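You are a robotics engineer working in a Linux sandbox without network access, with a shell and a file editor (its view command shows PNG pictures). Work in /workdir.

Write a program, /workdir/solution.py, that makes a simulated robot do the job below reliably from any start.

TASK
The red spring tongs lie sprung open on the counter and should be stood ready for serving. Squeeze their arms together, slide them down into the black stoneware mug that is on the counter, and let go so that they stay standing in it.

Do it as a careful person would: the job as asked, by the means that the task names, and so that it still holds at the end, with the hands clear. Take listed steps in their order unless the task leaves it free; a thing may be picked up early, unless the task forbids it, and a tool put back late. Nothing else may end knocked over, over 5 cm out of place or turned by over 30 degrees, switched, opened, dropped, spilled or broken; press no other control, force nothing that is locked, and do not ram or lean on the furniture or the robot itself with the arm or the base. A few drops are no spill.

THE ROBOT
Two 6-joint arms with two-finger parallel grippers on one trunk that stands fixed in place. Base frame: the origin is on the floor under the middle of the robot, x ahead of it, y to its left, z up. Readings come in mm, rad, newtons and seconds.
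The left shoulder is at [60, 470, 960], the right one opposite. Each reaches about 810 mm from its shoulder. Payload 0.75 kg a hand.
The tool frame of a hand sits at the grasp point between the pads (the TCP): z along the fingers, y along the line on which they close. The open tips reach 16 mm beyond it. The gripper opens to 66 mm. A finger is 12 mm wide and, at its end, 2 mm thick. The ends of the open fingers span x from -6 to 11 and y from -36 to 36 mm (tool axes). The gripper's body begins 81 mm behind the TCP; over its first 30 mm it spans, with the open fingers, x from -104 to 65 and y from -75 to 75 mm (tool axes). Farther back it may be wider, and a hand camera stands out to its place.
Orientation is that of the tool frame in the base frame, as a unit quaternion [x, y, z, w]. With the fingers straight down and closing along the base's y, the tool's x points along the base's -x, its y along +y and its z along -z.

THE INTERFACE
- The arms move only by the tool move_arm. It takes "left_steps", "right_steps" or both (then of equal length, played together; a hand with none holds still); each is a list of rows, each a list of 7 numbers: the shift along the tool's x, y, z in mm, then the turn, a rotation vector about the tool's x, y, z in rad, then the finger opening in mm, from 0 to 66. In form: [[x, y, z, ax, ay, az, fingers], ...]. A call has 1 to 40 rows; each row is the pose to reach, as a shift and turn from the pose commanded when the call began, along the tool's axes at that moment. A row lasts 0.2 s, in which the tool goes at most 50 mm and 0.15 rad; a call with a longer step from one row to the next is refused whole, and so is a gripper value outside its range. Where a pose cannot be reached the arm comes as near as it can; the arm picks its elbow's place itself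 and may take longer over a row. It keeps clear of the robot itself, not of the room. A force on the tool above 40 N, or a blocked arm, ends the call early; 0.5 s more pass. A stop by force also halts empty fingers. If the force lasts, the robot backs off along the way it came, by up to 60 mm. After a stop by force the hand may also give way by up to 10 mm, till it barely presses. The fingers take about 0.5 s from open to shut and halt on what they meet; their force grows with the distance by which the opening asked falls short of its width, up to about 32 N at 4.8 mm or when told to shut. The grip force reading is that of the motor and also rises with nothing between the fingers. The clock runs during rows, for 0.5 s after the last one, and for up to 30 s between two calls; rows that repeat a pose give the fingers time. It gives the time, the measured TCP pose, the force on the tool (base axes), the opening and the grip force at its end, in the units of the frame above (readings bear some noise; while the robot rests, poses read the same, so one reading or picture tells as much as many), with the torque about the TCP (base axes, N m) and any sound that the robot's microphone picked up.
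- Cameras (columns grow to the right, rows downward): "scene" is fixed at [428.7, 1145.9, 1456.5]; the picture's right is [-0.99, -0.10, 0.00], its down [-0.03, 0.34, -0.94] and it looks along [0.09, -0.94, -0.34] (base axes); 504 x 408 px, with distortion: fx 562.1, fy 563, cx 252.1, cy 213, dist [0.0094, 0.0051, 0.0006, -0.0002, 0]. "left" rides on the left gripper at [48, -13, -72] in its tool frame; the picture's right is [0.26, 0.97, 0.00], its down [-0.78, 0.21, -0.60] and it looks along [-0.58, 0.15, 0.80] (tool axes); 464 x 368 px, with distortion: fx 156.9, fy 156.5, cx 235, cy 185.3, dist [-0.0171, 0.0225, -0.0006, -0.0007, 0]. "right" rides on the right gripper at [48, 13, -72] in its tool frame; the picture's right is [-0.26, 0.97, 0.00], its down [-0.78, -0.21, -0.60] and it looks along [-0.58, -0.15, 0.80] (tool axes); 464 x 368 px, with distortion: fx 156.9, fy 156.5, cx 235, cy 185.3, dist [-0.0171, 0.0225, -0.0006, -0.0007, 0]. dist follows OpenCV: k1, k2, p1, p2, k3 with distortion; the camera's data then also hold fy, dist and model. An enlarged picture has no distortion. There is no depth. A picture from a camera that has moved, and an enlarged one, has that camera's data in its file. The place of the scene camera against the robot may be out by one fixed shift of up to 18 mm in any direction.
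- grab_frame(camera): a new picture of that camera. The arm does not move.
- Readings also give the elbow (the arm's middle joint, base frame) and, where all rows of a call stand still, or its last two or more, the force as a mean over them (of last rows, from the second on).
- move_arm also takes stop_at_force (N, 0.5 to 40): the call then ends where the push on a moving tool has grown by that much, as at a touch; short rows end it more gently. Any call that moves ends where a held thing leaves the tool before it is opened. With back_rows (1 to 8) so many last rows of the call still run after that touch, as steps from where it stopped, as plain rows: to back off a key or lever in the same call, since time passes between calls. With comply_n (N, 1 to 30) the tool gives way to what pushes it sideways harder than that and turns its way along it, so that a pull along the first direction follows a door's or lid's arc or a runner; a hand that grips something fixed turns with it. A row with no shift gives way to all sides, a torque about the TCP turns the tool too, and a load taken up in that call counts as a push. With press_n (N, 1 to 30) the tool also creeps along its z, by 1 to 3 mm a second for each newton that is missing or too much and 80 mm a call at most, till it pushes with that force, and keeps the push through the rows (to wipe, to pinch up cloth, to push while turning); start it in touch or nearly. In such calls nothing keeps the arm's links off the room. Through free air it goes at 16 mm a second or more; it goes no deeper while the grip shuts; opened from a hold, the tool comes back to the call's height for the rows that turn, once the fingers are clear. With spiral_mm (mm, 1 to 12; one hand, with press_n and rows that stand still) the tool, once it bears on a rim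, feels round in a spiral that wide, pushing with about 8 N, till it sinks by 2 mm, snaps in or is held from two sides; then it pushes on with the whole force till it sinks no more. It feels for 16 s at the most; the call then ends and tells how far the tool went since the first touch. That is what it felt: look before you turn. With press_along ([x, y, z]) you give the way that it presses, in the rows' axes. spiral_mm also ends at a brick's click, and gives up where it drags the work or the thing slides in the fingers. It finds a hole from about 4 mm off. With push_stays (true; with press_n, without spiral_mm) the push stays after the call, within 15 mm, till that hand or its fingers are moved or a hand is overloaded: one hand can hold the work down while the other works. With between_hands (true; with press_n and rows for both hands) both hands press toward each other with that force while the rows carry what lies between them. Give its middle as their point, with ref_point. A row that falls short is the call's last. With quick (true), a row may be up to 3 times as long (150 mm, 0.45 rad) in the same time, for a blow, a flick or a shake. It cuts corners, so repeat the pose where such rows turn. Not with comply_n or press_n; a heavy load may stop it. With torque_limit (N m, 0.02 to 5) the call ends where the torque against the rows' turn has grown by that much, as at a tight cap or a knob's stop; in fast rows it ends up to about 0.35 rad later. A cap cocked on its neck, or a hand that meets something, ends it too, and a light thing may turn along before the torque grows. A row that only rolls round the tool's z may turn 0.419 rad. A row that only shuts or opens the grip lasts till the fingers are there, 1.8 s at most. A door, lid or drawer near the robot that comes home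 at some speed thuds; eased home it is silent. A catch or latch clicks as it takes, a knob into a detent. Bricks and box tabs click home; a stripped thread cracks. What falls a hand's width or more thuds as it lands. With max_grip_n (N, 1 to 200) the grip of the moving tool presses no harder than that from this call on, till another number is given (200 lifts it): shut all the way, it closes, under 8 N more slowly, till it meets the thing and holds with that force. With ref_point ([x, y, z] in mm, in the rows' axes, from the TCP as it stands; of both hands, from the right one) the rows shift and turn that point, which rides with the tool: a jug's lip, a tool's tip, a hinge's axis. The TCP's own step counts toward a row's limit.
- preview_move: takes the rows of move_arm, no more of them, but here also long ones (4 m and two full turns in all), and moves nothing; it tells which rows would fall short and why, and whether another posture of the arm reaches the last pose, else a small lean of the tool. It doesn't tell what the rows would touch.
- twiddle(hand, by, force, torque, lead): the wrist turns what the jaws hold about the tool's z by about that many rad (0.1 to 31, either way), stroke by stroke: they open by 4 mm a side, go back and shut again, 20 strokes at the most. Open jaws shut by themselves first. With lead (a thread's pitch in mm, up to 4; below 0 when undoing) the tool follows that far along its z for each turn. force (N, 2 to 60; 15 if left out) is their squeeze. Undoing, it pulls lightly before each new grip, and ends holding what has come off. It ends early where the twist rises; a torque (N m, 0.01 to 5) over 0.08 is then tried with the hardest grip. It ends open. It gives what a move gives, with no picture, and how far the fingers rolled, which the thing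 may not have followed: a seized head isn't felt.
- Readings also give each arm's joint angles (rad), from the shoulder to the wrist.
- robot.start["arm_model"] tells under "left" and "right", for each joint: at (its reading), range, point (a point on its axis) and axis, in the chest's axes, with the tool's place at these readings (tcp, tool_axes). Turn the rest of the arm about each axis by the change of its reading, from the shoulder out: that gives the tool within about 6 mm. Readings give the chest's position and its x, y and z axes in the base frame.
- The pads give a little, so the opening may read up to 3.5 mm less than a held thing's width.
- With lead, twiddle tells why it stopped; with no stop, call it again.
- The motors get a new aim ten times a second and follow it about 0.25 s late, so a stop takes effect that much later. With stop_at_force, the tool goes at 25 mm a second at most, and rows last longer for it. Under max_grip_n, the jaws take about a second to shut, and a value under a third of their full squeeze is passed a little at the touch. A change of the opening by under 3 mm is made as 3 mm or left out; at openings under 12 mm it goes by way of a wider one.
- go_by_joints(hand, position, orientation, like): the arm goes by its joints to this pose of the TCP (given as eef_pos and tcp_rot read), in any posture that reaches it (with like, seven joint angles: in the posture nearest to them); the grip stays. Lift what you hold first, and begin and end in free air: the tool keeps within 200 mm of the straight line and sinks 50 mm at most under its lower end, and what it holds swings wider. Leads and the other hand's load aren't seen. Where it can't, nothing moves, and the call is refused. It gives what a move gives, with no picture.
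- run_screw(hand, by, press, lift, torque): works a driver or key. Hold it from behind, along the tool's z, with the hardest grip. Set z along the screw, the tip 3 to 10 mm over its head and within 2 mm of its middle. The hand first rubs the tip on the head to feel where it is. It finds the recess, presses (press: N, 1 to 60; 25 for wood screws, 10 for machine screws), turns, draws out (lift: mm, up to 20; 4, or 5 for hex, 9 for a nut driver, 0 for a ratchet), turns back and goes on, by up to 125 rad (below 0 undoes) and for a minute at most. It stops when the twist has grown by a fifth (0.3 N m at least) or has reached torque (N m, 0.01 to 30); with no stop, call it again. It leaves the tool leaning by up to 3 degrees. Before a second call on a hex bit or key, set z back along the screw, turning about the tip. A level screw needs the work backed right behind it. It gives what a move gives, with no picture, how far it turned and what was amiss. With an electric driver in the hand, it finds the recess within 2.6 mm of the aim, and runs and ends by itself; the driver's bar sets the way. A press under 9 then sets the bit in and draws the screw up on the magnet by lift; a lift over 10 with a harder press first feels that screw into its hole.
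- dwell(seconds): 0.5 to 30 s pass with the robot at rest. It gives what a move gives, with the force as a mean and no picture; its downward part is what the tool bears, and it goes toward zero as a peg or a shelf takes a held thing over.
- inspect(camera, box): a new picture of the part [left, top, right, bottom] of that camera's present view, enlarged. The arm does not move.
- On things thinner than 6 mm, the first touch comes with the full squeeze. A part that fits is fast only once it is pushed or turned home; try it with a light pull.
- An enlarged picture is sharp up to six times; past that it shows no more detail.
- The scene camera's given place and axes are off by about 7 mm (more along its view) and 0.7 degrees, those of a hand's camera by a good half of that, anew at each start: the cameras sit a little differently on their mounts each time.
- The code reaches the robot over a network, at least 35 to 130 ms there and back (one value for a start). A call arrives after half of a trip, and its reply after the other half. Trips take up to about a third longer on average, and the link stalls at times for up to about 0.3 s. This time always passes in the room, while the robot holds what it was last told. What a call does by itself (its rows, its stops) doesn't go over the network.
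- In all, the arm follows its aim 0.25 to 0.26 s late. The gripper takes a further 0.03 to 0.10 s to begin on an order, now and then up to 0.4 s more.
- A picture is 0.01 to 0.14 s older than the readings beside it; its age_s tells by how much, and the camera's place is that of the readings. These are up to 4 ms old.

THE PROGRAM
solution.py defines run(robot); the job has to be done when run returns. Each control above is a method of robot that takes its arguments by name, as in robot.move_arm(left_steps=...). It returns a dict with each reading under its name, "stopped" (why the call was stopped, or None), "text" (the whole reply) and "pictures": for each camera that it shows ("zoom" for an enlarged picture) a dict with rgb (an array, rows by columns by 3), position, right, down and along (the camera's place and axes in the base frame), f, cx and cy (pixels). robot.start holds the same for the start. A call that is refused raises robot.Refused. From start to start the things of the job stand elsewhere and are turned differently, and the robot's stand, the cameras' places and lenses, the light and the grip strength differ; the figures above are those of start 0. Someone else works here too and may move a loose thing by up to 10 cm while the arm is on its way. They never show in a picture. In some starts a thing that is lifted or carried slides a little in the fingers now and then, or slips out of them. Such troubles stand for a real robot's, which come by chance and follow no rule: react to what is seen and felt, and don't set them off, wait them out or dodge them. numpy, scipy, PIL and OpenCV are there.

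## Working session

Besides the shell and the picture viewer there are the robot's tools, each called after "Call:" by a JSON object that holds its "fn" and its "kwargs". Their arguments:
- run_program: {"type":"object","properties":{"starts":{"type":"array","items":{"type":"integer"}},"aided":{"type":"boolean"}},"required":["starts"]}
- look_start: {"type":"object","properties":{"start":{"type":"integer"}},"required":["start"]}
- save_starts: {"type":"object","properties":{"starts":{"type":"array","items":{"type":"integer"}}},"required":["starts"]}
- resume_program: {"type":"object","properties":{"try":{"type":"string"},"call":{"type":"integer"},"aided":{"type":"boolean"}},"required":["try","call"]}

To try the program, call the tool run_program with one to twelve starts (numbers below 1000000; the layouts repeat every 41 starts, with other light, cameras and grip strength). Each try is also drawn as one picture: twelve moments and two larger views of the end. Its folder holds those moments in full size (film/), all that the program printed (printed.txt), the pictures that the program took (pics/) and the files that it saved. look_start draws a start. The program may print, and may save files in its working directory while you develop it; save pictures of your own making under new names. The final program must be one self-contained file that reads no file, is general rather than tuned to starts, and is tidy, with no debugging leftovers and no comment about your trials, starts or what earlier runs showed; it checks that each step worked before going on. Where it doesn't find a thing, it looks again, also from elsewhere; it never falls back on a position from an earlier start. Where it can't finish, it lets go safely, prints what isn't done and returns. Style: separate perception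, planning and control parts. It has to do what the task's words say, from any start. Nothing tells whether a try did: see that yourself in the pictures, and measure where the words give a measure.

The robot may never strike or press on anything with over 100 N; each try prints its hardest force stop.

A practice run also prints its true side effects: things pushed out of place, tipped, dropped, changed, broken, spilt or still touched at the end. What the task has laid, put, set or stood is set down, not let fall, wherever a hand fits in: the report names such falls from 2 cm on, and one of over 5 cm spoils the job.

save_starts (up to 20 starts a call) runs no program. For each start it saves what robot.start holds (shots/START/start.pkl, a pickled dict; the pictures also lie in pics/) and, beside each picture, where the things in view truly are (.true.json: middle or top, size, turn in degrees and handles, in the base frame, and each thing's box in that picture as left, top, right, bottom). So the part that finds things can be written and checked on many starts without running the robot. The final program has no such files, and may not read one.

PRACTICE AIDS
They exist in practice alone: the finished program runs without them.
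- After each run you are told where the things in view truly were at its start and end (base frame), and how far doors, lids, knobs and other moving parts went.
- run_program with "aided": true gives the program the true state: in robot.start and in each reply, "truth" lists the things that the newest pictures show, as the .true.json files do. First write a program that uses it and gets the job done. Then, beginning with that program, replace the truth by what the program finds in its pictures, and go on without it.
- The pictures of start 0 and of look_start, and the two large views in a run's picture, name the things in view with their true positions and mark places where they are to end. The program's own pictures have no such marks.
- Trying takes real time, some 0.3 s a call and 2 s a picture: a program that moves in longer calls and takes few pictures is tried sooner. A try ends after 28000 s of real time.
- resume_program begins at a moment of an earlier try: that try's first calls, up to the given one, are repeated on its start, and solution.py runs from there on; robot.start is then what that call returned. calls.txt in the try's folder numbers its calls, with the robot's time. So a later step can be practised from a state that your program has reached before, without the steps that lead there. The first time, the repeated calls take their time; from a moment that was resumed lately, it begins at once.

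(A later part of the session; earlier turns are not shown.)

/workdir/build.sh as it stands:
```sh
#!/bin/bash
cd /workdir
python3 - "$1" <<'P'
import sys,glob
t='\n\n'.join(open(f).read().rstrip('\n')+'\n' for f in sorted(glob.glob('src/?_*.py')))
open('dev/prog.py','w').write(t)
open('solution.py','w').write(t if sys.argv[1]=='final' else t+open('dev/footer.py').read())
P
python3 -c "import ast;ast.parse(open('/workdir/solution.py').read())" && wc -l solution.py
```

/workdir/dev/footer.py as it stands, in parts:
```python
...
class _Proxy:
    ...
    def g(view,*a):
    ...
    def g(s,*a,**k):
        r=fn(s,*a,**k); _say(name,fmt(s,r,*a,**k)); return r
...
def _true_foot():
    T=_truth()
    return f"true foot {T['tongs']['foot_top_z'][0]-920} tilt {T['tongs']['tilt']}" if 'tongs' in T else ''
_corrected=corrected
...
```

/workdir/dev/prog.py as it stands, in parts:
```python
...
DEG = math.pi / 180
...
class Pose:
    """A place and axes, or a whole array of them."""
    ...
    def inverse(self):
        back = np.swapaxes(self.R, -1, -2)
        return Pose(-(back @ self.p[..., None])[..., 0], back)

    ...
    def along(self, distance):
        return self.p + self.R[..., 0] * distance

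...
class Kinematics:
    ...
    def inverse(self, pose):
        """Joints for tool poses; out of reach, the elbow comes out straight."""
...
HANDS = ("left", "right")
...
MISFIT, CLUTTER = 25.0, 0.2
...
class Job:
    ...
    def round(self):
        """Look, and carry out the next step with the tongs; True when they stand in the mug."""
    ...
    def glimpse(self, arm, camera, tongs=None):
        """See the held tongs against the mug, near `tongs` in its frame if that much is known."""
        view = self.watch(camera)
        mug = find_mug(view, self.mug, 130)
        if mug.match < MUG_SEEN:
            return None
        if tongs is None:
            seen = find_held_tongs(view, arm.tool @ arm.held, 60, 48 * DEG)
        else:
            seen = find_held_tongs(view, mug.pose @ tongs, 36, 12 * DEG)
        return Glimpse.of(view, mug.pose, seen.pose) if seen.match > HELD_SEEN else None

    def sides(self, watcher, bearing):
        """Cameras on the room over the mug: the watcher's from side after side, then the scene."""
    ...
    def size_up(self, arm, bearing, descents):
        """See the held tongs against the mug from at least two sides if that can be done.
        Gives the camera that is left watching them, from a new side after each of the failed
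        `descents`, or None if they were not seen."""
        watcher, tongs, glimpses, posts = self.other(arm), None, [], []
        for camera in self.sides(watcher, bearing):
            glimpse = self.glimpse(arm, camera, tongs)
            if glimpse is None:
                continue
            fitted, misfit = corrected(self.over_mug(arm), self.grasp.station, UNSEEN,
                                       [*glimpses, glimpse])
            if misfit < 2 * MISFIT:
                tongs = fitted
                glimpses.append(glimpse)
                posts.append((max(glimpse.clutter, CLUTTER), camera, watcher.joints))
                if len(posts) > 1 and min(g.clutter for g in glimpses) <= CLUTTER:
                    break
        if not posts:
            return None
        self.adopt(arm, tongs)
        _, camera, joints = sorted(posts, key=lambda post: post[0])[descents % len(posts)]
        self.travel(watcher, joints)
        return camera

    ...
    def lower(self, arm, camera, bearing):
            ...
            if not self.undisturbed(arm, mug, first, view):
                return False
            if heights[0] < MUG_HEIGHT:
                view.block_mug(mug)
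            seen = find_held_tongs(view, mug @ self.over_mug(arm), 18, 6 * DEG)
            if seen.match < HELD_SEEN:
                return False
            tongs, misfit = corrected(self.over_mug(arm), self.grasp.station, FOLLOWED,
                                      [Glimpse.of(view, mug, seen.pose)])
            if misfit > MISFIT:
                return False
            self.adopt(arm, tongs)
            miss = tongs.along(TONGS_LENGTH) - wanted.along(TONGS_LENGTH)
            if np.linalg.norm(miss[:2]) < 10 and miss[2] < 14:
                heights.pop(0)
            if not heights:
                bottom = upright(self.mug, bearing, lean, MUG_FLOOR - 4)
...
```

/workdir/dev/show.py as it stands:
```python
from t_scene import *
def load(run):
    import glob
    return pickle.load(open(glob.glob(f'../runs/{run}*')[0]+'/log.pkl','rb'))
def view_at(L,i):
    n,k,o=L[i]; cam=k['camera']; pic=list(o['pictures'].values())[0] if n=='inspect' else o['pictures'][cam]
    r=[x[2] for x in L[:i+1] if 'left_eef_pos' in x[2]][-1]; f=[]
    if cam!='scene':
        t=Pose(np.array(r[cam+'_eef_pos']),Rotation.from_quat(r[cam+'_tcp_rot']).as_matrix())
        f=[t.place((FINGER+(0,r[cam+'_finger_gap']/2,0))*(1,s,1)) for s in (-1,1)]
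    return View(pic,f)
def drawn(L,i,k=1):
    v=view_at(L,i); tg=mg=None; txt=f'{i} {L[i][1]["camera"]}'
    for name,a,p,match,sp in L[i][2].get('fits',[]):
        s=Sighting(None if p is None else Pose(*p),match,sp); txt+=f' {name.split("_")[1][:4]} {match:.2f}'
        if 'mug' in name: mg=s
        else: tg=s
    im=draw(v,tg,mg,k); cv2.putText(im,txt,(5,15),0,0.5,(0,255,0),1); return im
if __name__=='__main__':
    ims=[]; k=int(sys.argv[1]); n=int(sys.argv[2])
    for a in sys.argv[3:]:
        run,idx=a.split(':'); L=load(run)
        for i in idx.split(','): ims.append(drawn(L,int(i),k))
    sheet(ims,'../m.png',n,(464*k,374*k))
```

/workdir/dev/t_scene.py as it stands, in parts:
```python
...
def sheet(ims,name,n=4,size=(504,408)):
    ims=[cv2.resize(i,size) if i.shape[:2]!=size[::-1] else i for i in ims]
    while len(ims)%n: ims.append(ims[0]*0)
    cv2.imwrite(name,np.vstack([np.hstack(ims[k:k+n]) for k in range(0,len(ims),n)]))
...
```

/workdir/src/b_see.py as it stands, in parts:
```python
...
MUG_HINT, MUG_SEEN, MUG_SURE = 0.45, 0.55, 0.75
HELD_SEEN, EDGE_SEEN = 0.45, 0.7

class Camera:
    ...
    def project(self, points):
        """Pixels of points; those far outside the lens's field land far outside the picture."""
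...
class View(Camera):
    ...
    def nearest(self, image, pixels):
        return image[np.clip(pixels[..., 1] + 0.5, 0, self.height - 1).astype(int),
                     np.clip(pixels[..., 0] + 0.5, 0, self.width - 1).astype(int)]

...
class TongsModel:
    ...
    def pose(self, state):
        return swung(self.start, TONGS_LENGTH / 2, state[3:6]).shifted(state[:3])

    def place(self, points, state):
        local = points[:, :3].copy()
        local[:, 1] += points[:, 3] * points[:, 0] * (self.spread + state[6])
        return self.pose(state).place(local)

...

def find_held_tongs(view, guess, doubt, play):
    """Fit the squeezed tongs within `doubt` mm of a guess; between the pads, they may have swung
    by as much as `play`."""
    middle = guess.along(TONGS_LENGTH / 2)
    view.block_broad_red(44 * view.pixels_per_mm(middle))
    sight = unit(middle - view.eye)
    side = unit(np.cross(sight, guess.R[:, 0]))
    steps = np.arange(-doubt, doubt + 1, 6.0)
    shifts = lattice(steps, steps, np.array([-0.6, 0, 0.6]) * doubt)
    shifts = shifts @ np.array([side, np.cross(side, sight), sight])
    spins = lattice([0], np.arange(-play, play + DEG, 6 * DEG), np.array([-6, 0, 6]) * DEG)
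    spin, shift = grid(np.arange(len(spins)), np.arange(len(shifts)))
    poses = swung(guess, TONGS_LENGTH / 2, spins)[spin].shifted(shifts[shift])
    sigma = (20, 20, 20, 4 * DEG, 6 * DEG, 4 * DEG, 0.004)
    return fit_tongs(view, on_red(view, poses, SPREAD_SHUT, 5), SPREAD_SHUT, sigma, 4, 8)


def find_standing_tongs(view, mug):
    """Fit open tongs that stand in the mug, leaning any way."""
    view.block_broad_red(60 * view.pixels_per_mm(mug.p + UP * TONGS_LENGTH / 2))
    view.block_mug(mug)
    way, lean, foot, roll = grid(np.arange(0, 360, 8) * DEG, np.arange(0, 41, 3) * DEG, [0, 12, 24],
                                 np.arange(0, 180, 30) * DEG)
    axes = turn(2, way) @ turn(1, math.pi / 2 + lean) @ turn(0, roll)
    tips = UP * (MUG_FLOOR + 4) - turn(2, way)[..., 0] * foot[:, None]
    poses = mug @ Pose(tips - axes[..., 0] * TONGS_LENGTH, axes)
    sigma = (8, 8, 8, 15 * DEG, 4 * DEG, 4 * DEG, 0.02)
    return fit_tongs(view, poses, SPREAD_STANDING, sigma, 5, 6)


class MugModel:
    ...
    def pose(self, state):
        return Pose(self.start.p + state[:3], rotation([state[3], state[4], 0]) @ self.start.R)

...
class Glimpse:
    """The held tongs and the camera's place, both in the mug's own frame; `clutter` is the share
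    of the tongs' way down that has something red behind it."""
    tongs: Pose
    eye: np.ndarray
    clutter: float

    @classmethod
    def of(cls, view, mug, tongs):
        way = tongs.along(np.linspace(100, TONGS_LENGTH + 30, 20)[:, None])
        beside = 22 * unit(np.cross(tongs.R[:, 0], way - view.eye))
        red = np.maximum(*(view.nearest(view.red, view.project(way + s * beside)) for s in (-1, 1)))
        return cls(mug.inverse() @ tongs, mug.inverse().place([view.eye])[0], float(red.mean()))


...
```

```bash
cd /workdir/dev; cat > t_tips.py <<'P'
from show import *
import glob
rows=[]; ims=[]
for d in sorted(glob.glob('../runs/02*')+glob.glob('../runs/03*')):
    try: L=pickle.load(open(d+'/log.pkl','rb'))
    except Exception: continue
    for i,(nm,k,o) in enumerate(L[:200]):
        for f in o.get('fits',[]):
            if f[0]!='find_held_tongs' or f[2] is None or f[1][1]<30: continue
            v=view_at(L,i); T=Pose(*f[2])
            px=v.project(T.along(np.linspace(212,252,9)[:,None]))
            red=(v.nearest(v.distance_to_red,px)<1.5).mean()
            rows.append((f[3],red,d[8:],i))
            if (f[3]>0.45 and red<0.8) or (0.28<f[3]<=0.45):
                print(d[8:],i,k['camera'],round(f[3],2),round(red,2))
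                if len(ims)<20:
                    im=drawn(L,i); cv2.putText(im,f'{d[8:]} red {red:.2f}',(5,35),0,0.5,(0,255,0),1); ims.append(im)
print(len(rows))
sheet(ims,'../m.png',4,(464,374))
P
python3 t_tips.py
```

```text
029_start99 50 right 0.4 1.0
030_start126 134 left 0.36 1.0
030_start126 136 left 0.4 0.44
030_start132 57 left 0.44 1.0
030_start132 59 left 0.37 1.0
030_start91 43 left 0.28 1.0
031_start126 28 left 0.36 1.0
031_start167 33 left 0.38 1.0
031_start167 35 left 0.51 0.78
031_start167 65 left 0.31 1.0
122
```

View /workdir/m.png

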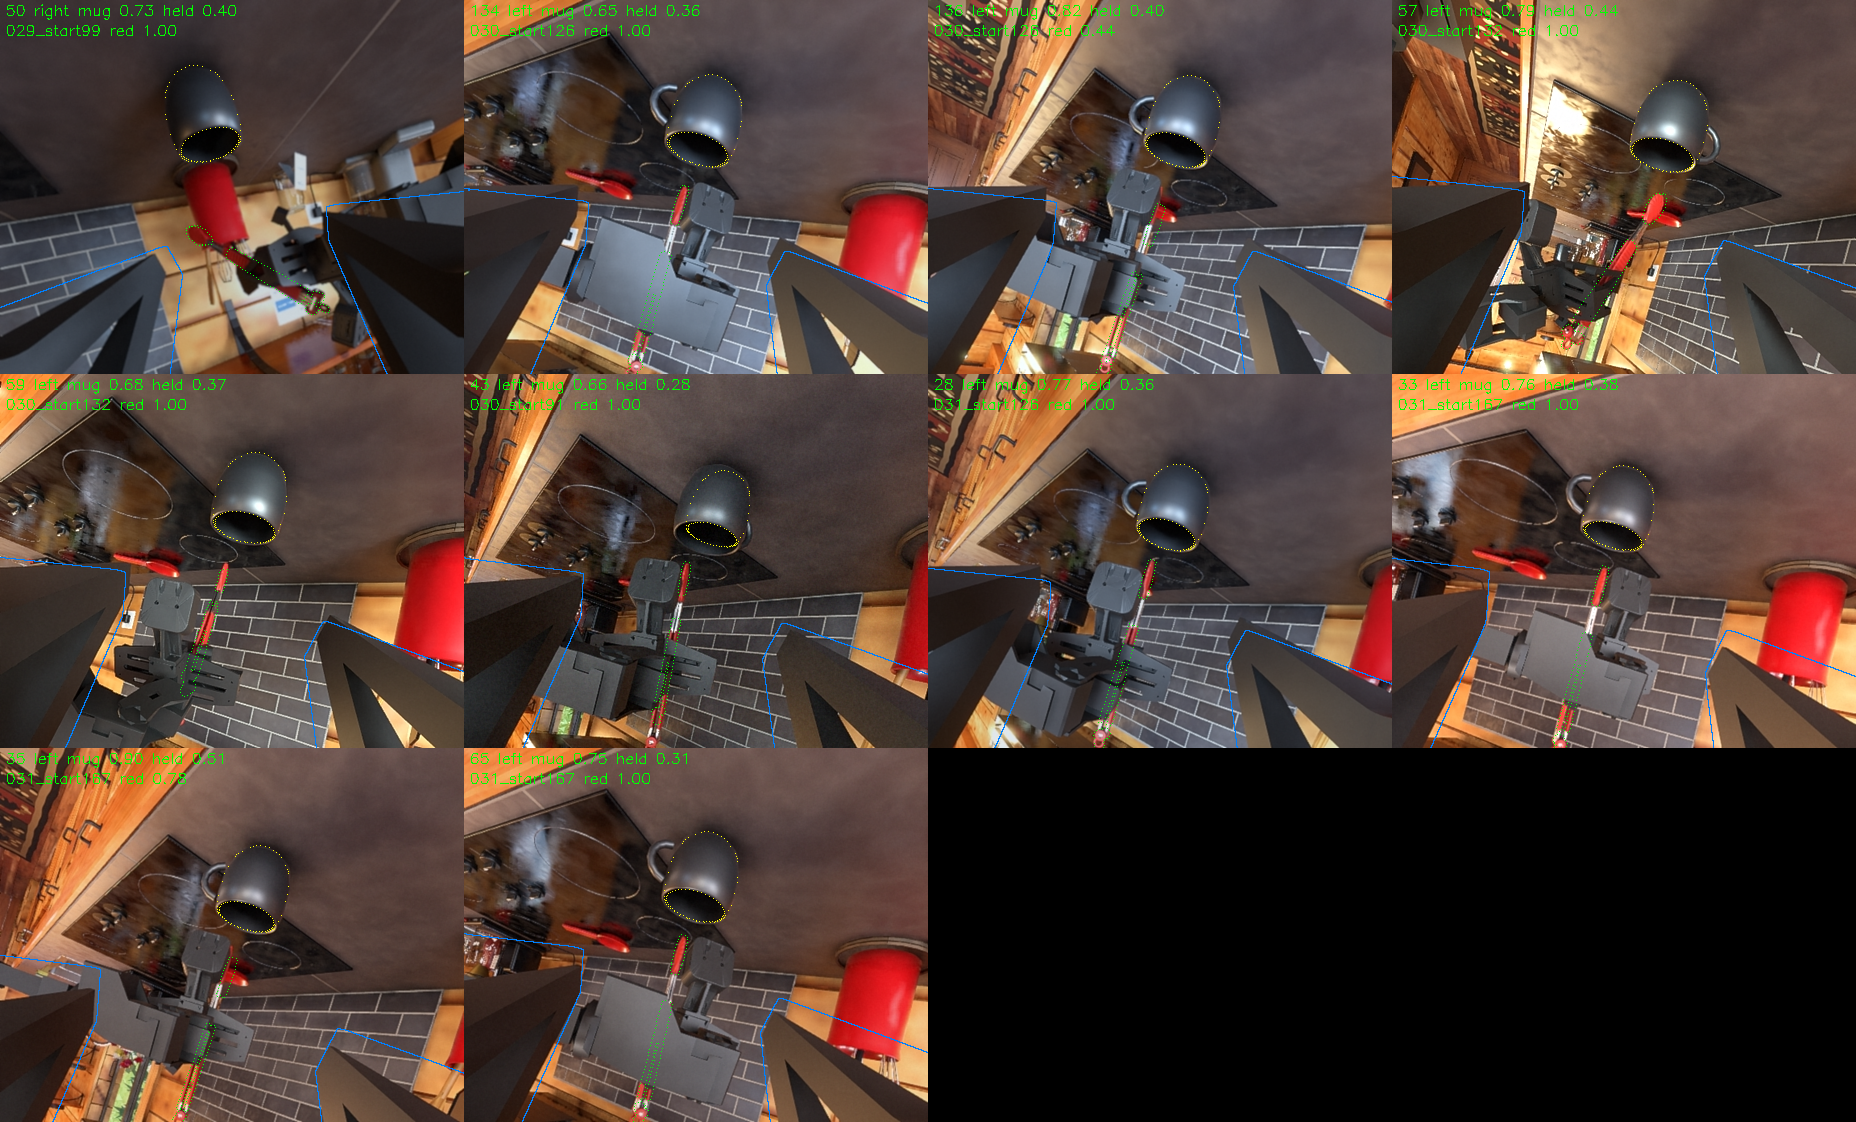

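```bash
cd /workdir; python3 - <<'P'
import sys
sys.path.insert(0,'/workdir/dev'); from ed import *
sub(B,'''HELD_SEEN, EDGE_SEEN = 0.45, 0.7''','''HELD_HINT, HELD_SEEN = 0.3, 0.45
EDGE_SEEN = 0.7''')
sub(B,'''def find_standing_tongs(view, mug):''','''def shows_tips(view, tongs):
    """Whether there is red all along the heads of squeezed tongs in this pose."""
    pixels = view.project(tongs.along(np.linspace(212, 252, 9)[:, None]))
    return (view.nearest(view.distance_to_red, pixels) < 1.5).mean() > 0.85


def find_standing_tongs(view, mug):''')
sub(B,'''    eye: np.ndarray
    clutter: float

    @classmethod
    def of(cls, view, mug, tongs):
''','''    eye: np.ndarray
    match: float
    clutter: float

    @classmethod
    def of(cls, view, mug, seen):
        tongs = seen.pose
''')
sub(B,'''        return cls(mug.inverse() @ tongs, mug.inverse().place([view.eye])[0], float(red.mean()))''','''        eye = mug.inverse().place([view.eye])[0]
        return cls(mug.inverse() @ tongs, eye, seen.match, float(red.mean()))''')
sub(E,'''        if tongs is None:
            seen = find_held_tongs(view, arm.tool @ arm.held, 60, 48 * DEG)
        else:
            seen = find_held_tongs(view, mug.pose @ tongs, 36, 12 * DEG)
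        return Glimpse.of(view, mug.pose, seen.pose) if seen.match > HELD_SEEN else None''','''        if tongs is None:
            seen, enough = find_held_tongs(view, arm.tool @ arm.held, 60, 48 * DEG), HELD_SEEN
        else:
            seen, enough = find_held_tongs(view, mug.pose @ tongs, 36, 12 * DEG), HELD_HINT
        if seen.match < enough or not shows_tips(view, seen.pose):
            return None
        return Glimpse.of(view, mug.pose, seen)''')
sub(E,'''            if misfit < 2 * MISFIT:
                tongs = fitted
                glimpses.append(glimpse)
                posts.append((max(glimpse.clutter, CLUTTER), camera, watcher.joints))
                if len(posts) > 1 and min(g.clutter for g in glimpses) <= CLUTTER:
                    break
''','''            if misfit > 2 * MISFIT:
                continue
            tongs = fitted
            glimpses.append(glimpse)
            if glimpse.match >= HELD_SEEN:
                posts.append((max(glimpse.clutter, CLUTTER), camera, watcher.joints))
            if len(glimpses) > 1 and min(post[0] for post in posts) <= CLUTTER:
                break
''')
sub(E,'''[Glimpse.of(view, mug, seen.pose)]''','''[Glimpse.of(view, mug, seen)]''')
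P
./build.sh dev; awk 'length>100' src/*.py | head; cd dev; cat > t_tips2.py <<'P'
from show import *
import glob
n=bad=0
for d in sorted(glob.glob('../runs/0[123]*')):
    try: L=pickle.load(open(d+'/log.pkl','rb'))
    except Exception: continue
    for i,(nm,k,o) in enumerate(L[:200]):
        for f in o.get('fits',[]):
            if f[0]!='find_held_tongs' or f[2] is None or len(f[1])<2 or f[1][1]<30 or f[3]<0.45: continue
            n+=1
            if not shows_tips(view_at(L,i),Pose(*f[2])): bad+=1; print(d[8:],i,k['camera'],round(f[3],2))
print(n,bad)
P
python3 t_tips2.py
```

```text
1882 solution.py
012_start19 35 right 0.5
031_start167 35 left 0.51
250 2
```

Call:
{"fn": "run_program", "kwargs": {"starts": [167,173,145,146,147,148,149,150,151,152,153,208], "aided": true}}

```text
start 167: the program ran to its end; ended at 78 s after 42 calls; force stops 0; side effects: none; picture: runs/032_start167/film.png
truly, at the start (base frame, mm): tongs middle [505.0, -67.0, 935.0], turned 16.0 degrees; fat mug top [495.0, -266.0, 924.0], turned -142.0 degrees; stoneware mug middle [482.0, -276.0, 966.0], turned -142.0 degrees; coffee drawer middle [536.0, 553.0, 747.0], slid to 0.0 (shut 0.0, open 420.0); pod drawer middle [744.0, 643.0, 1194.0], slid to 0.0 (shut 0.0, open 85.0); wine glass middle [765.0, 490.0, 1373.0], turned -180.0 degrees
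truly, at the end (base frame, mm): tongs middle [488.0, -277.0, 1059.0], turned 59.0 degrees; fat mug top [495.0, -266.0, 924.0], turned -142.0 degrees; stoneware mug middle [482.0, -276.0, 966.0], turned -142.0 degrees
truly, parts that move: coffee drawer slides from 0 (shut) to 420 (open) mm: 0 at the start, 0 to 0 on the way, 0 at the end; pod drawer slides from 0 (shut) to 85 (open) mm: 0 at the start, 0 to 0 on the way, 0 at the end; top cutlery drawer slides from 0 (shut) to 420 (open) mm: 0 at the start, 0 to 0 on the way, 0 at the end
The right hand is to stand the tongs in the mug.
Done: the tongs stand in the mug.

start 173: the program ran to its end; ended at 85 s after 45 calls; force stops 0; side effects: none; picture: runs/032_start173/film.png
truly, at the start (base frame, mm): tongs middle [446.0, -89.0, 935.0], turned 92.0 degrees; fat mug top [547.0, -255.0, 924.0], turned 3.0 degrees; stoneware mug middle [564.0, -254.0, 966.0], turned 3.0 degrees
truly, at the end (base frame, mm): tongs middle [536.0, -260.0, 1060.0], turned 9.0 degrees; fat mug top [547.0, -255.0, 924.0], turned 3.0 degrees; stoneware mug middle [564.0, -254.0, 966.0], turned 3.0 degrees; left front burner knob middle [430.0, -775.0, 935.0], turned to 0.0 degrees (shut 0.0, open 240.0)
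truly, parts that move: top cutlery drawer slides from 0 (shut) to 420 (open) mm: 0 at the start, 0 to 0 on the way, 0 at the end; left front burner knob turns from 0 (shut) to 240 (open) degrees: 0 at the start, 0 to 0 on the way, 0 at the end
The right hand is to stand the tongs in the mug.
Done: the tongs stand in the mug.

start 145: the program ran to its end; ended at 72 s after 41 calls; force stops 0; side effects: none; picture: runs/032_start145/film.png
truly, at the start (base frame, mm): tongs middle [603.0, 184.0, 935.0], turned 9.0 degrees; stoneware mug middle [542.0, -41.0, 966.0], turned 123.0 degrees
truly, at the end (base frame, mm): tongs middle [521.0, -19.0, 1054.0], turned -60.0 degrees; fat mug top [551.0, -55.0, 924.0], turned 123.0 degrees; left front burner knob middle [480.0, -725.0, 935.0], turned to 0.0 degrees (shut 0.0, open 240.0)
truly, parts that move: left front burner knob turns from 0 (shut) to 240 (open) degrees: 0 at the start, 0 to 0 on the way, 0 at the end; top cutlery drawer slides from 0 (shut) to 420 (open) mm: 0 at the start, 0 to 0 on the way, 0 at the end
The left hand is to stand the tongs in the mug.
Done: the tongs stand in the mug.

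start 146: the program ran to its end; ended at 131 s after 67 calls; force stops 0; side effects: none; picture: runs/032_start146/film.png
truly, at the start (base frame, mm): tongs middle [495.0, 88.0, 935.0], turned 180.0 degrees; fat mug top [505.0, -151.0, 924.0], turned -152.0 degrees; stoneware mug middle [490.0, -159.0, 966.0], turned -152.0 degrees; pod drawer middle [744.0, 693.0, 1194.0], slid to 0.0 (shut 0.0, open 85.0); coffee drawer middle [536.0, 603.0, 747.0], slid to 0.0 (shut 0.0, open 420.0)
truly, at the end (base frame, mm): tongs middle [501.0, -158.0, 1060.0], turned 34.0 degrees; fat mug top [505.0, -151.0, 924.0], turned -152.0 degrees; left front burner knob middle [430.0, -725.0, 935.0], turned to 0.0 degrees (shut 0.0, open 240.0); left back burner knob middle [540.0, -725.0, 935.0], turned to 0.0 degrees (shut 0.0, open 240.0); stoneware mug middle [490.0, -159.0, 966.0], turned -152.0 degrees
truly, parts that move: pod drawer slides from 0 (shut) to 85 (open) mm: 0 at the start, 0 to 0 on the way, 0 at the end; coffee drawer slides from 0 (shut) to 420 (open) mm: 0 at the start, 0 to 0 on the way, 0 at the end; left front burner knob turns from 0 (shut) to 240 (open) degrees: 0 at the start, 0 to 0 on the way, 0 at the end; top cutlery drawer slides from 0 (shut) to 420 (open) mm: 0 at the start, 0 to 0 on the way, 0 at the end; right front burner knob turns from 0 (shut) to 240 (open) degrees: 0 at the start, 0 to 0 on the way, 0 at the end; left back burner knob turns from 0 (shut) to 240 (open) degrees: 0 at the start, 0 to 0 on the way, 0 at the end
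The left hand is to lay them down for the other hand.
The right hand is to stand the tongs in the mug.
Done: the tongs stand in the mug.

start 147: the program ran to its end; ended at 73 s after 42 calls; force stops 0; side effects: none; picture: runs/032_start147/film.png
truly, at the start (base frame, mm): tongs middle [451.0, 223.0, 935.0], turned 46.0 degrees; fat mug top [458.0, -159.0, 924.0], turned 169.0 degrees; stoneware mug middle [441.0, -156.0, 966.0], turned 169.0 degrees; tent card middle [701.0, 315.0, 968.0], turned -118.0 degrees
truly, at the end (base frame, mm): tongs middle [436.0, -113.0, 1052.0], turned -75.0 degrees; fat mug top [458.0, -159.0, 924.0], turned 169.0 degrees; left front burner knob middle [430.0, -725.0, 935.0], turned to 0.0 degrees (shut 0.0, open 240.0); stoneware mug middle [441.0, -156.0, 966.0], turned 169.0 degrees; left back burner knob middle [540.0, -725.0, 935.0], turned to 0.0 degrees (shut 0.0, open 240.0)
truly, parts that move: left front burner knob turns from 0 (shut) to 240 (open) degrees: 0 at the start, 0 to 0 on the way, 0 at the end; left back burner knob turns from 0 (shut) to 240 (open) degrees: 0 at the start, 0 to 0 on the way, 0 at the end; top cutlery drawer slides from 0 (shut) to 420 (open) mm: 0 at the start, 0 to 0 on the way, 0 at the end; coffee drawer slides from 0 (shut) to 420 (open) mm: 0 at the start, 0 to 0 on the way, 0 at the end
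The left hand is to stand the tongs in the mug.
Done: the tongs stand in the mug.

start 148: the program ran to its end; ended at 138 s after 67 calls; force stops 0; side effects: none; picture: runs/032_start148/film.png
truly, at the start (base frame, mm): tongs middle [454.0, 62.0, 935.0], turned -173.0 degrees; stoneware mug middle [527.0, -181.0, 966.0], turned 41.0 degrees
truly, at the end (base frame, mm): tongs middle [465.0, -192.0, 1060.0], turned -15.0 degrees; left front burner knob middle [430.0, -825.0, 935.0], turned to 0.0 degrees (shut 0.0, open 240.0); right front burner knob middle [430.0, -935.0, 935.0], turned to 0.0 degrees (shut 0.0, open 240.0); left back burner knob middle [540.0, -825.0, 935.0], turned to 0.0 degrees (shut 0.0, open 240.0)
truly, parts that move: left front burner knob turns from 0 (shut) to 240 (open) degrees: 0 at the start, 0 to 0 on the way, 0 at the end; top cutlery drawer slides from 0 (shut) to 420 (open) mm: 0 at the start, 0 to 0 on the way, 0 at the end; right front burner knob turns from 0 (shut) to 240 (open) degrees: 0 at the start, 0 to 0 on the way, 0 at the end; left back burner knob turns from 0 (shut) to 240 (open) degrees: 0 at the start, 0 to 0 on the way, 0 at the end
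The left hand is to lay them down for the other hand.
The right hand is to stand the tongs in the mug.
Done: the tongs stand in the mug.

start 149: the program ran to its end; ended at 82 s after 42 calls; force stops 0; side effects: none; picture: runs/032_start149/film.png
truly, at the start (base frame, mm): tongs middle [593.0, 228.0, 935.0], turned -123.0 degrees; stoneware mug middle [513.0, -20.0, 966.0], turned 136.0 degrees; coffee drawer middle [536.0, 702.0, 747.0], slid to 0.0 (shut 0.0, open 420.0)
truly, at the end (base frame, mm): tongs middle [478.0, -22.0, 1053.0], turned -23.0 degrees; fat mug top [525.0, -31.0, 924.0], turned 136.0 degrees; left front burner knob middle [430.0, -625.0, 935.0], turned to 0.0 degrees (shut 0.0, open 240.0); left back burner knob middle [540.0, -625.0, 935.0], turned to 0.0 degrees (shut 0.0, open 240.0); right front burner knob middle [430.0, -735.0, 935.0], turned to 0.0 degrees (shut 0.0, open 240.0)
truly, parts that move: coffee drawer slides from 0 (shut) to 420 (open) mm: 0 at the start, 0 to 0 on the way, 0 at the end; left front burner knob turns from 0 (shut) to 240 (open) degrees: 0 at the start, 0 to 0 on the way, 0 at the end; right front burner knob turns from 0 (shut) to 240 (open) degrees: 0 at the start, 0 to 0 on the way, 0 at the end; top cutlery drawer slides from 0 (shut) to 420 (open) mm: 0 at the start, 0 to 0 on the way, 0 at the end; left back burner knob turns from 0 (shut) to 240 (open) degrees: 0 at the start, 0 to 0 on the way, 0 at the end
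The left hand is to stand the tongs in the mug.
Done: the tongs stand in the mug.

start 150: the program ran to its end; ended at 95 s after 49 calls; force stops 0; side effects: none; picture: runs/032_start150/film.png
truly, at the start (base frame, mm): tongs middle [519.0, 272.0, 935.0], turned -64.0 degrees; stoneware mug middle [479.0, 3.0, 966.0], turned -83.0 degrees; tent card middle [714.0, 265.0, 968.0], turned -118.0 degrees
truly, at the end (base frame, mm): tongs middle [463.0, 19.0, 1059.0], turned -1.0 degrees; fat mug top [477.0, 20.0, 924.0], turned -83.0 degrees; left front burner knob middle [430.0, -775.0, 935.0], turned to 0.0 degrees (shut 0.0, open 240.0)
truly, parts that move: left front burner knob turns from 0 (shut) to 240 (open) degrees: 0 at the start, 0 to 0 on the way, 0 at the end; coffee drawer slides from 0 (shut) to 420 (open) mm: 0 at the start, 0 to 0 on the way, 0 at the end; top cutlery drawer slides from 0 (shut) to 420 (open) mm: 0 at the start, 0 to 0 on the way, 0 at the end
The left hand is to stand the tongs in the mug.
Starting over: the tongs moved away from under the hand.
The left hand is to stand the tongs in the mug.
Done: the tongs stand in the mug.

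start 151: the program ran to its end; ended at 87 s after 51 calls; force stops 0; side effects: none; picture: runs/032_start151/film.png
truly, at the start (base frame, mm): tongs middle [417.0, 239.0, 935.0], turned 40.0 degrees; stoneware mug middle [445.0, 39.0, 966.0], turned 102.0 degrees; left front burner knob middle [430.0, -725.0, 935.0], turned to 0.0 degrees (shut 0.0, open 240.0); left back burner knob middle [540.0, -725.0, 935.0], turned to 0.0 degrees (shut 0.0, open 240.0); tent card middle [738.0, 315.0, 968.0], turned -118.0 degrees; right front burner knob middle [430.0, -835.0, 935.0], turned to 0.0 degrees (shut 0.0, open 240.0)
truly, at the end (base frame, mm): tongs middle [437.0, 23.0, 1059.0], turned -8.0 degrees; fat mug top [449.0, 23.0, 924.0], turned 102.0 degrees; left front burner knob middle [430.0, -725.0, 935.0], turned to 0.0 degrees (shut 0.0, open 240.0); left back burner knob middle [540.0, -725.0, 935.0], turned to 0.0 degrees (shut 0.0, open 240.0)
truly, parts that move: left front burner knob turns from 0 (shut) to 240 (open) degrees: 0 at the start, 0 to 0 on the way, 0 at the end; left back burner knob turns from 0 (shut) to 240 (open) degrees: 0 at the start, 0 to 0 on the way, 0 at the end; right front burner knob turns from 0 (shut) to 240 (open) degrees: 0 at the start, 0 to 0 on the way, 0 at the end; top cutlery drawer slides from 0 (shut) to 420 (open) mm: 0 at the start, 0 to 0 on the way, 0 at the end; pod drawer slides from 0 (shut) to 85 (open) mm: 0 at the start, 0 to 0 on the way, 0 at the end
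The left hand is to stand the tongs in the mug.
Starting over: the tongs moved away from under the hand.
The left hand is to stand the tongs in the mug.
Done: the tongs stand in the mug.

start 152: the program ran to its end; ended at 81 s after 43 calls; force stops 0; side effects: none; picture: runs/032_start152/film.png
truly, at the start (base frame, mm): tongs middle [461.0, 223.0, 935.0], turned -8.0 degrees; fat mug top [613.0, -26.0, 924.0], turned 57.0 degrees; stoneware mug middle [622.0, -12.0, 966.0], turned 57.0 degrees
truly, at the end (base frame, mm): tongs middle [568.0, 1.0, 1055.0], turned -43.0 degrees; fat mug top [613.0, -26.0, 924.0], turned 56.0 degrees; left front burner knob middle [430.0, -725.0, 935.0], turned to 0.0 degrees (shut 0.0, open 240.0); left back burner knob middle [540.0, -725.0, 935.0], turned to 0.0 degrees (shut 0.0, open 240.0)
truly, parts that move: left front burner knob turns from 0 (shut) to 240 (open) degrees: 0 at the start, 0 to 0 on the way, 0 at the end; left back burner knob turns from 0 (shut) to 240 (open) degrees: 0 at the start, 0 to 0 on the way, 0 at the end; top cutlery drawer slides from 0 (shut) to 420 (open) mm: 0 at the start, 0 to 0 on the way, 0 at the end
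The left hand is to stand the tongs in the mug.
Done: the tongs stand in the mug.

start 153: the program ran to its end; ended at 166 s after 77 calls; force stops 0; side effects: none; picture: runs/032_start153/film.png
truly, at the start (base frame, mm): tongs middle [484.0, 173.0, 935.0], turned -40.0 degrees; stoneware mug middle [559.0, -111.0, 966.0], turned -150.0 degrees; coffee drawer middle [536.0, 653.0, 747.0], slid to 0.0 (shut 0.0, open 420.0); pod drawer middle [744.0, 743.0, 1194.0], slid to 0.0 (shut 0.0, open 85.0)
truly, at the end (base frame, mm): tongs middle [531.0, -123.0, 1052.0], turned 15.0 degrees; fat mug top [574.0, -102.0, 924.0], turned -150.0 degrees; left front burner knob middle [430.0, -675.0, 935.0], turned to 0.0 degrees (shut 0.0, open 240.0); left back burner knob middle [540.0, -675.0, 935.0], turned to 0.0 degrees (shut 0.0, open 240.0); right front burner knob middle [430.0, -785.0, 935.0], turned to 0.0 degrees (shut 0.0, open 240.0)
truly, parts that move: coffee drawer slides from 0 (shut) to 420 (open) mm: 0 at the start, 0 to 0 on the way, 0 at the end; pod drawer slides from 0 (shut) to 85 (open) mm: 0 at the start, 0 to 0 on the way, 0 at the end; right front burner knob turns from 0 (shut) to 240 (open) degrees: 0 at the start, 0 to 0 on the way, 0 at the end; top cutlery drawer slides from 0 (shut) to 420 (open) mm: 0 at the start, 0 to 0 on the way, 0 at the end; left back burner knob turns from 0 (shut) to 240 (open) degrees: 0 at the start, 0 to 0 on the way, 0 at the end; left front burner knob turns from 0 (shut) to 240 (open) degrees: 0 at the start, 0 to 0 on the way, 0 at the end
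The left hand is to lay them down for the other hand.
The right hand is to stand the tongs in the mug.
Starting over: the tongs moved away from under the hand.
The right hand is to stand the tongs in the mug.
Done: the tongs stand in the mug.

start 208: the program ran to its end; ended at 76 s after 41 calls; force stops 0; side effects: none; picture: runs/032_start208/film.png
truly, at the start (base frame, mm): tongs middle [505.0, -67.0, 935.0], turned 16.0 degrees; fat mug top [495.0, -266.0, 924.0], turned -142.0 degrees; stoneware mug middle [482.0, -276.0, 966.0], turned -142.0 degrees
truly, at the end (base frame, mm): tongs middle [491.0, -270.0, 1060.0], turned 49.0 degrees; fat mug top [495.0, -266.0, 924.0], turned -142.0 degrees; stoneware mug middle [482.0, -276.0, 966.0], turned -142.0 degrees
truly, parts that move: top cutlery drawer slides from 0 (shut) to 420 (open) mm: 0 at the start, 0 to 0 on the way, 0 at the end
The right hand is to stand the tongs in the mug.
Done: the tongs stand in the mug.
```

View /workdir/runs/032_start148/film.png

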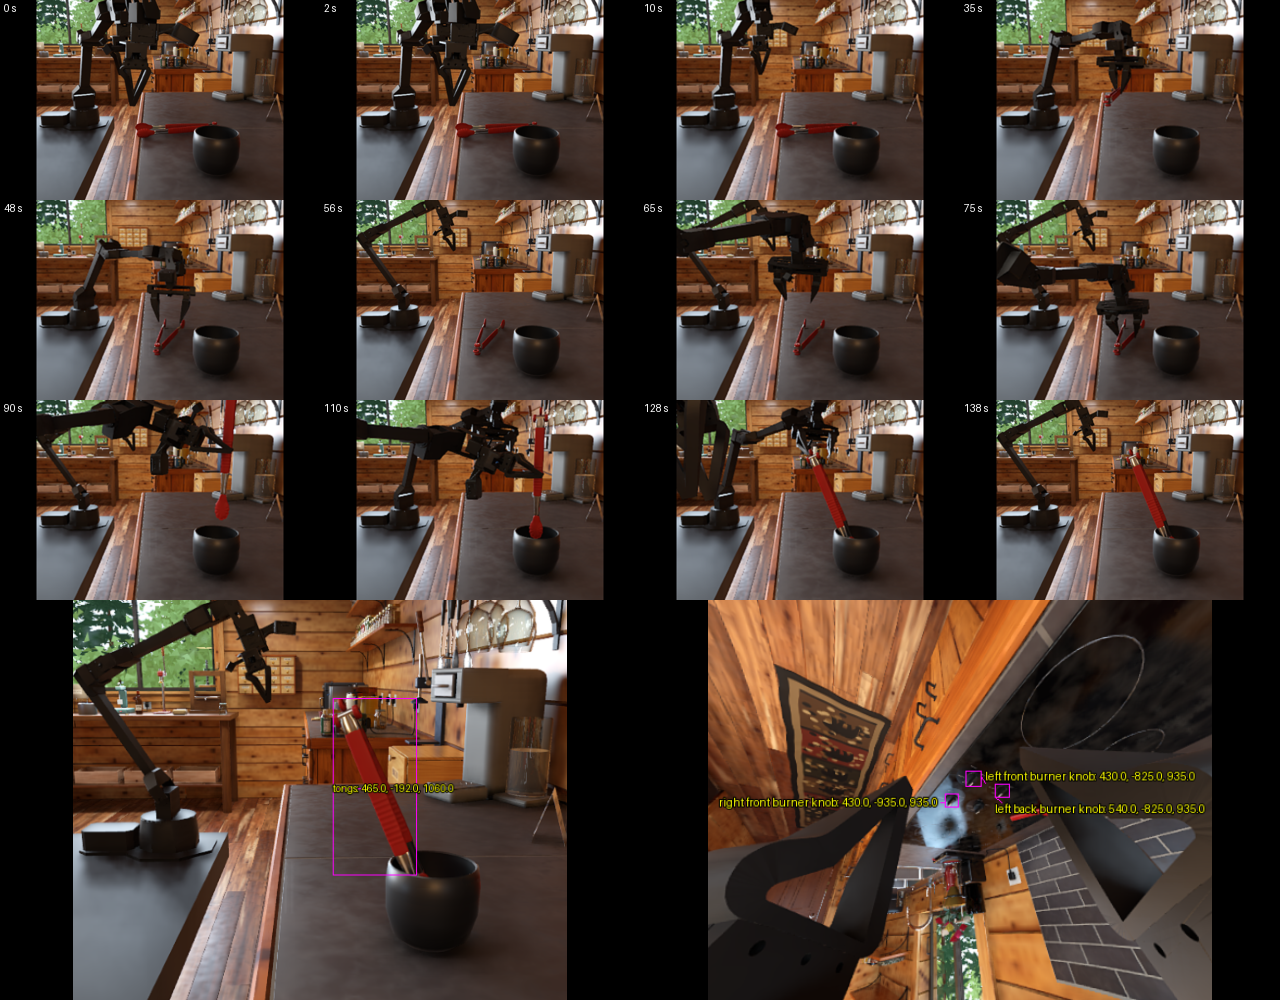

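```bash
cd /workdir/dev; cat > t_lean.py <<'P'
from show import *
import glob,re,sys
for d in sorted(sum([glob.glob(f'../runs/{a}*') for a in sys.argv[1:]],[])):
    try: L=pickle.load(open(d+'/log.pkl','rb'))
    except Exception: continue
    ev=open(d+'/events.txt').read().split('\n')
    low=[l for l in ev if 'lower True' in l]
    if not low: continue
    i=int(low[-1][1:low[-1].index(']')])
    seq=[]
    for j in range(i-1,len(L)):
        t=[t for t in L[j][2].get('truth',[]) or [] if t['name']=='tongs']
        if t: seq.append((j-i,t[0]['tilt'],round(t[0]['foot_top_z'][0]-920)))
    r=[x[2] for x in L[:i+1] if 'left_eef_pos' in x[2]][-1]
    h=[h for h in HANDS if r[h+'_finger_gap']<25][0]
    plan=[l for l in ev if ' plan ' in l][-1].split(' plan ')[1]
    print(d[8:],plan[:26],' '.join(f'{a}:{b}/{c}' for a,b,c in seq))
P
python3 t_lean.py 030 031 032
```

```text
030_start123 right s105 p-5 r7 f1 STAND -1:102/3 0:102/3 1:116/5 2:116/5 3:116/5 4:116/5 5:116/5
030_start124 left s120 p10 r0 f0 STAND  -1:87/4 0:87/4 1:87/5 2:87/5 3:87/5 4:87/5 5:87/5 6:87/5 7:87/5
030_start125 left s105 p0 r14 f1 STAND  -1:103/3 0:103/3 1:118/4 2:118/4 3:118/4 4:118/4 5:118/4
030_start126 right s120 p10 r0 f0 STAND -1:85/4 0:85/4 1:63/4 2:63/4 3:63/4 4:63/4 5:63/4 6:63/4
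030_start127 left s120 p15 r0 f0 STAND  -1:91/6 0:91/6 1:90/4 2:90/4 3:90/4 4:90/4 5:90/4 6:90/4
030_start129 left s120 p5 r0 f0 STAND N -1:94/3 0:94/3 1:112/4 2:112/4 3:112/4 4:112/4 5:112/4 6:112/4
030_start130 right s120 p25 r0 f0 STAND -1:92/4 0:92/4 1:91/7 2:90/7 3:90/7 4:90/7 5:90/7 6:90/7
030_start131 right s105 p30 r-7 f1 STAN -1:90/10 0:90/10 1:92/10 2:92/10 3:92/10 4:92/10 5:92/10 6:92/10
030_start132 right s120 p25 r-7 f0 STAN -1:94/10 0:94/10 1:94/8 2:113/12 3:113/12 4:113/12 5:113/12
030_start133 right s120 p20 r0 f0 STAND -1:95/3 0:95/3 1:113/7 2:113/7 3:113/7 4:113/7 5:113/7 6:113/7
030_start136 right s105 p30 r7 f0 STAND -1:90/5 0:90/5 1:90/4 2:90/4 3:90/4 4:90/4 5:90/4 6:90/4
030_start91 right s120 p10 r0 f0 STAND -1:99/3 0:99/3 1:107/10 2:115/11 3:115/11 4:115/11 5:115/11 6:115/11
031_start126 right s120 p20 r0 f0 STAND -1:92/4 0:92/4 1:93/7 2:93/7 3:93/7 4:93/7 5:93/7 6:93/7
031_start134 right s120 p30 r-7 f0 STAN -1:91/4 0:91/4 1:92/7 2:91/7 3:91/7 4:91/7 5:91/7 6:91/7
031_start135 right s105 p0 r7 f1 STAND  -1:97/4 0:97/4 1:112/7 2:112/7 3:112/7 4:112/7 5:112/7 6:112/7
031_start137 left s120 p5 r0 f0 STAND N -1:98/5 0:98/5 1:112/4 2:112/4 3:112/4 4:112/4 5:112/4
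031_start138 right s105 p25 r0 f0 STAND -1:88/3 0:88/3 1:90/4 2:90/4 3:90/4 4:90/4 5:90/4 6:90/4
031_start139 right s120 p25 r0 f0 STAND -1:92/3 0:92/3 1:90/4 2:90/4 3:90/4 4:90/4 5:90/4 6:90/4
031_start140 left s105 p0 r-7 f1 STAND  -1:97/3 0:97/3 1:117/5 2:117/5 3:117/5 4:117/5 5:117/5
031_start141 right s120 p25 r0 f0 STAND -1:92/3 0:92/3 1:90/4 2:90/4 3:90/4 4:90/4 5:90/4 6:90/4
031_start142 left s105 p0 r0 f1 STAND N -1:99/3 0:99/3 1:117/5 2:117/5 3:117/5 4:117/5 5:117/5
031_start143 left s105 p-5 r7 f1 STAND  -1:102/11 0:102/11 1:115/11 2:115/11 3:115/11 4:115/11 5:115/11
031_start144 left s105 p-5 r0 f1 STAND  -1:95/6 0:95/6 1:113/4 2:113/4 3:113/4 4:113/4 5:113/4 6:113/4 7:113/4
031_start167 right s120 p10 r0 f0 STAND -1:87/3 0:87/3 1:87/4 2:87/4 3:87/4 4:87/4 5:87/4
032_start145 left s120 p20 r-7 f0 STAND -1:100/3 0:100/3 1:112/4 2:113/4 3:113/4 4:113/4 5:113/4
032_start146 right s120 p25 r0 f0 STAND -1:91/5 0:91/5 1:92/5 2:92/5 3:92/5 4:92/5 5:92/5 6:92/5 7:92/5
032_start147 left s105 p5 r0 f0 STAND N -1:99/4 0:99/4 1:116/4 2:117/4 3:117/4 4:117/4 5:117/4
032_start148 right s120 p20 r0 f0 STAND -1:91/10 0:91/10 1:97/7 2:115/11 3:115/11 4:115/11 5:115/11 6:115/11
032_start149 left s120 p5 r14 f0 STAND  -1:95/4 0:95/4 1:115/4 2:115/4 3:115/4 4:115/4 5:115/4 6:115/4
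032_start150 left s120 p10 r0 f0 STAND  -1:90/7 0:90/6 1:90/4 2:90/4 3:90/4 4:90/4 5:90/4
032_start151 left s120 p5 r0 f1 STAND N -1:89/3 0:89/3 1:90/4 2:90/4 3:90/4 4:90/4 5:90/4
032_start152 left s105 p-5 r0 f1 STAND  -1:97/4 0:97/4 1:117/7 2:117/8 3:117/8 4:117/8 5:117/8
032_start153 right s105 p30 r-7 f0 STAN -1:97/4 0:97/4 1:105/5 2:116/4 3:116/4 4:116/4 5:116/4 6:116/4
032_start167 right s120 p25 r0 f0 STAND -1:89/5 0:89/5 1:90/4 2:90/4 3:90/4 4:90/4 5:90/4
032_start173 right s120 p15 r0 f0 STAND -1:90/5 0:90/5 1:93/4 2:93/4 3:93/4 4:93/4 5:93/4 6:93/4
032_start208 right s120 p20 r0 f0 STAND -1:90/3 0:90/3 1:90/5 2:90/5 3:90/5 4:90/5 5:90/5
```

```bash
cd /workdir/dev; cat t_nudge.py; cat t_final.py | head -50; ls ../shots | tr '\n' ' '
```

```text
from t_scene import *
from multiprocessing import Pool
from collections import Counter
back={0,2,5,12,14,20,22}
def one(i):
    rng=np.random.default_rng(i+100*int(sys.argv[1])); res=[]
    s=pickle.load(open(f'../shots/{i}/start.pkl','rb'))
    tg0,m=truth_of(sum([json.load(open(f'../shots/{i}/pics/000_{c}.true.json'))['things'] for c in ('scene','left','right')],[]))
    P=Planner({h:Kinematics(s['arm_model'][h],np.array(s['chest position'])) for h in HANDS}); P.edge=330+50*(i in back)
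    J={h:P.parking(h,np.array(s['pictures']['scene']['position'])) for h in HANDS}
    for k in range(11):
        a=rng.uniform(0,6.283); d=rng.uniform(55,100)*np.array([np.cos(a),np.sin(a),0])
        tg=tg0 if k==0 else lying(*(tg0.along(130)+d)[:2],heading_of(tg0)+rng.uniform(-38,38)*DEG)
        c=tg.place(FOOTPRINT)
        if np.linalg.norm((c-m)[:,:2],axis=1).min()<60 or c[:,0].min()<P.edge-15: continue
        t0=time.process_time(); p=P.plan(Sighting(tg,1),m,J); t0=round(time.process_time()-t0,1)
        res.append((i,k,tg.along(130)[:2].round().tolist(),round(heading_of(tg)/DEG),None if p is None else (p.hand[0],int(p.grasp.station),round(p.grasp.pitch/DEG),round(p.grasp.roll/DEG),p.step.name,None if p.shift is None else p.shift[:2].round().tolist(),t0)))
    return res
if __name__=='__main__':
    R=sum(Pool(4).map(one,range(31)),[])
    for name,S in (('unmoved',[r for r in R if r[1]==0]),('nudged',[r for r in R if r[1]])):
        print(name,len(S),sorted(Counter((0,0) if r[4] is None else (abs(r[4][3]),r[4][1]) for r in S).items()))
    for r in R:
        if r[4] is None or abs(r[4][3])>15 or r[4][1]<100: print(r)
from show import *
import glob,os
for d in sorted(sum([glob.glob('../runs/'+a+'*') for a in sys.argv[1:]],[])):
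    L=pickle.load(open(d+'/log.pkl','rb'))
    seq=[(i,t) for i,(n,k,o) in enumerate(L) for t in o.get('truth',[]) if t['name']=='tongs']
    mugs=[t for i,(n,k,o) in enumerate(L) for t in o.get('truth',[]) if t['name']=='fat mug']
    held=[(i,t) for i,t in seq if L[i][0]=='inspect' and any('held' in f[0] or 'stays' in f[0] for f in L[i][2].get('fits',[]))]
    i,t=seq[-1]; j,h=held[-1]
    m=np.array(mugs[-1]['top'])
    f=lambda t:f"lean {t['tilt']-90:3d} foot {t['foot_top_z'][0]-920:2.0f} top {t['foot_top_z'][1]-920:.0f} mid {(np.array(t['centre'])-m).round()}"
    print(os.path.basename(d),'held:',f(h),'| end:',f(t))
0 1 10 11 12 13 14 15 16 17 18 19 2 20 21 22 23 24 25 26 27 28 29 3 30 4 5 6 7 8 9 
```

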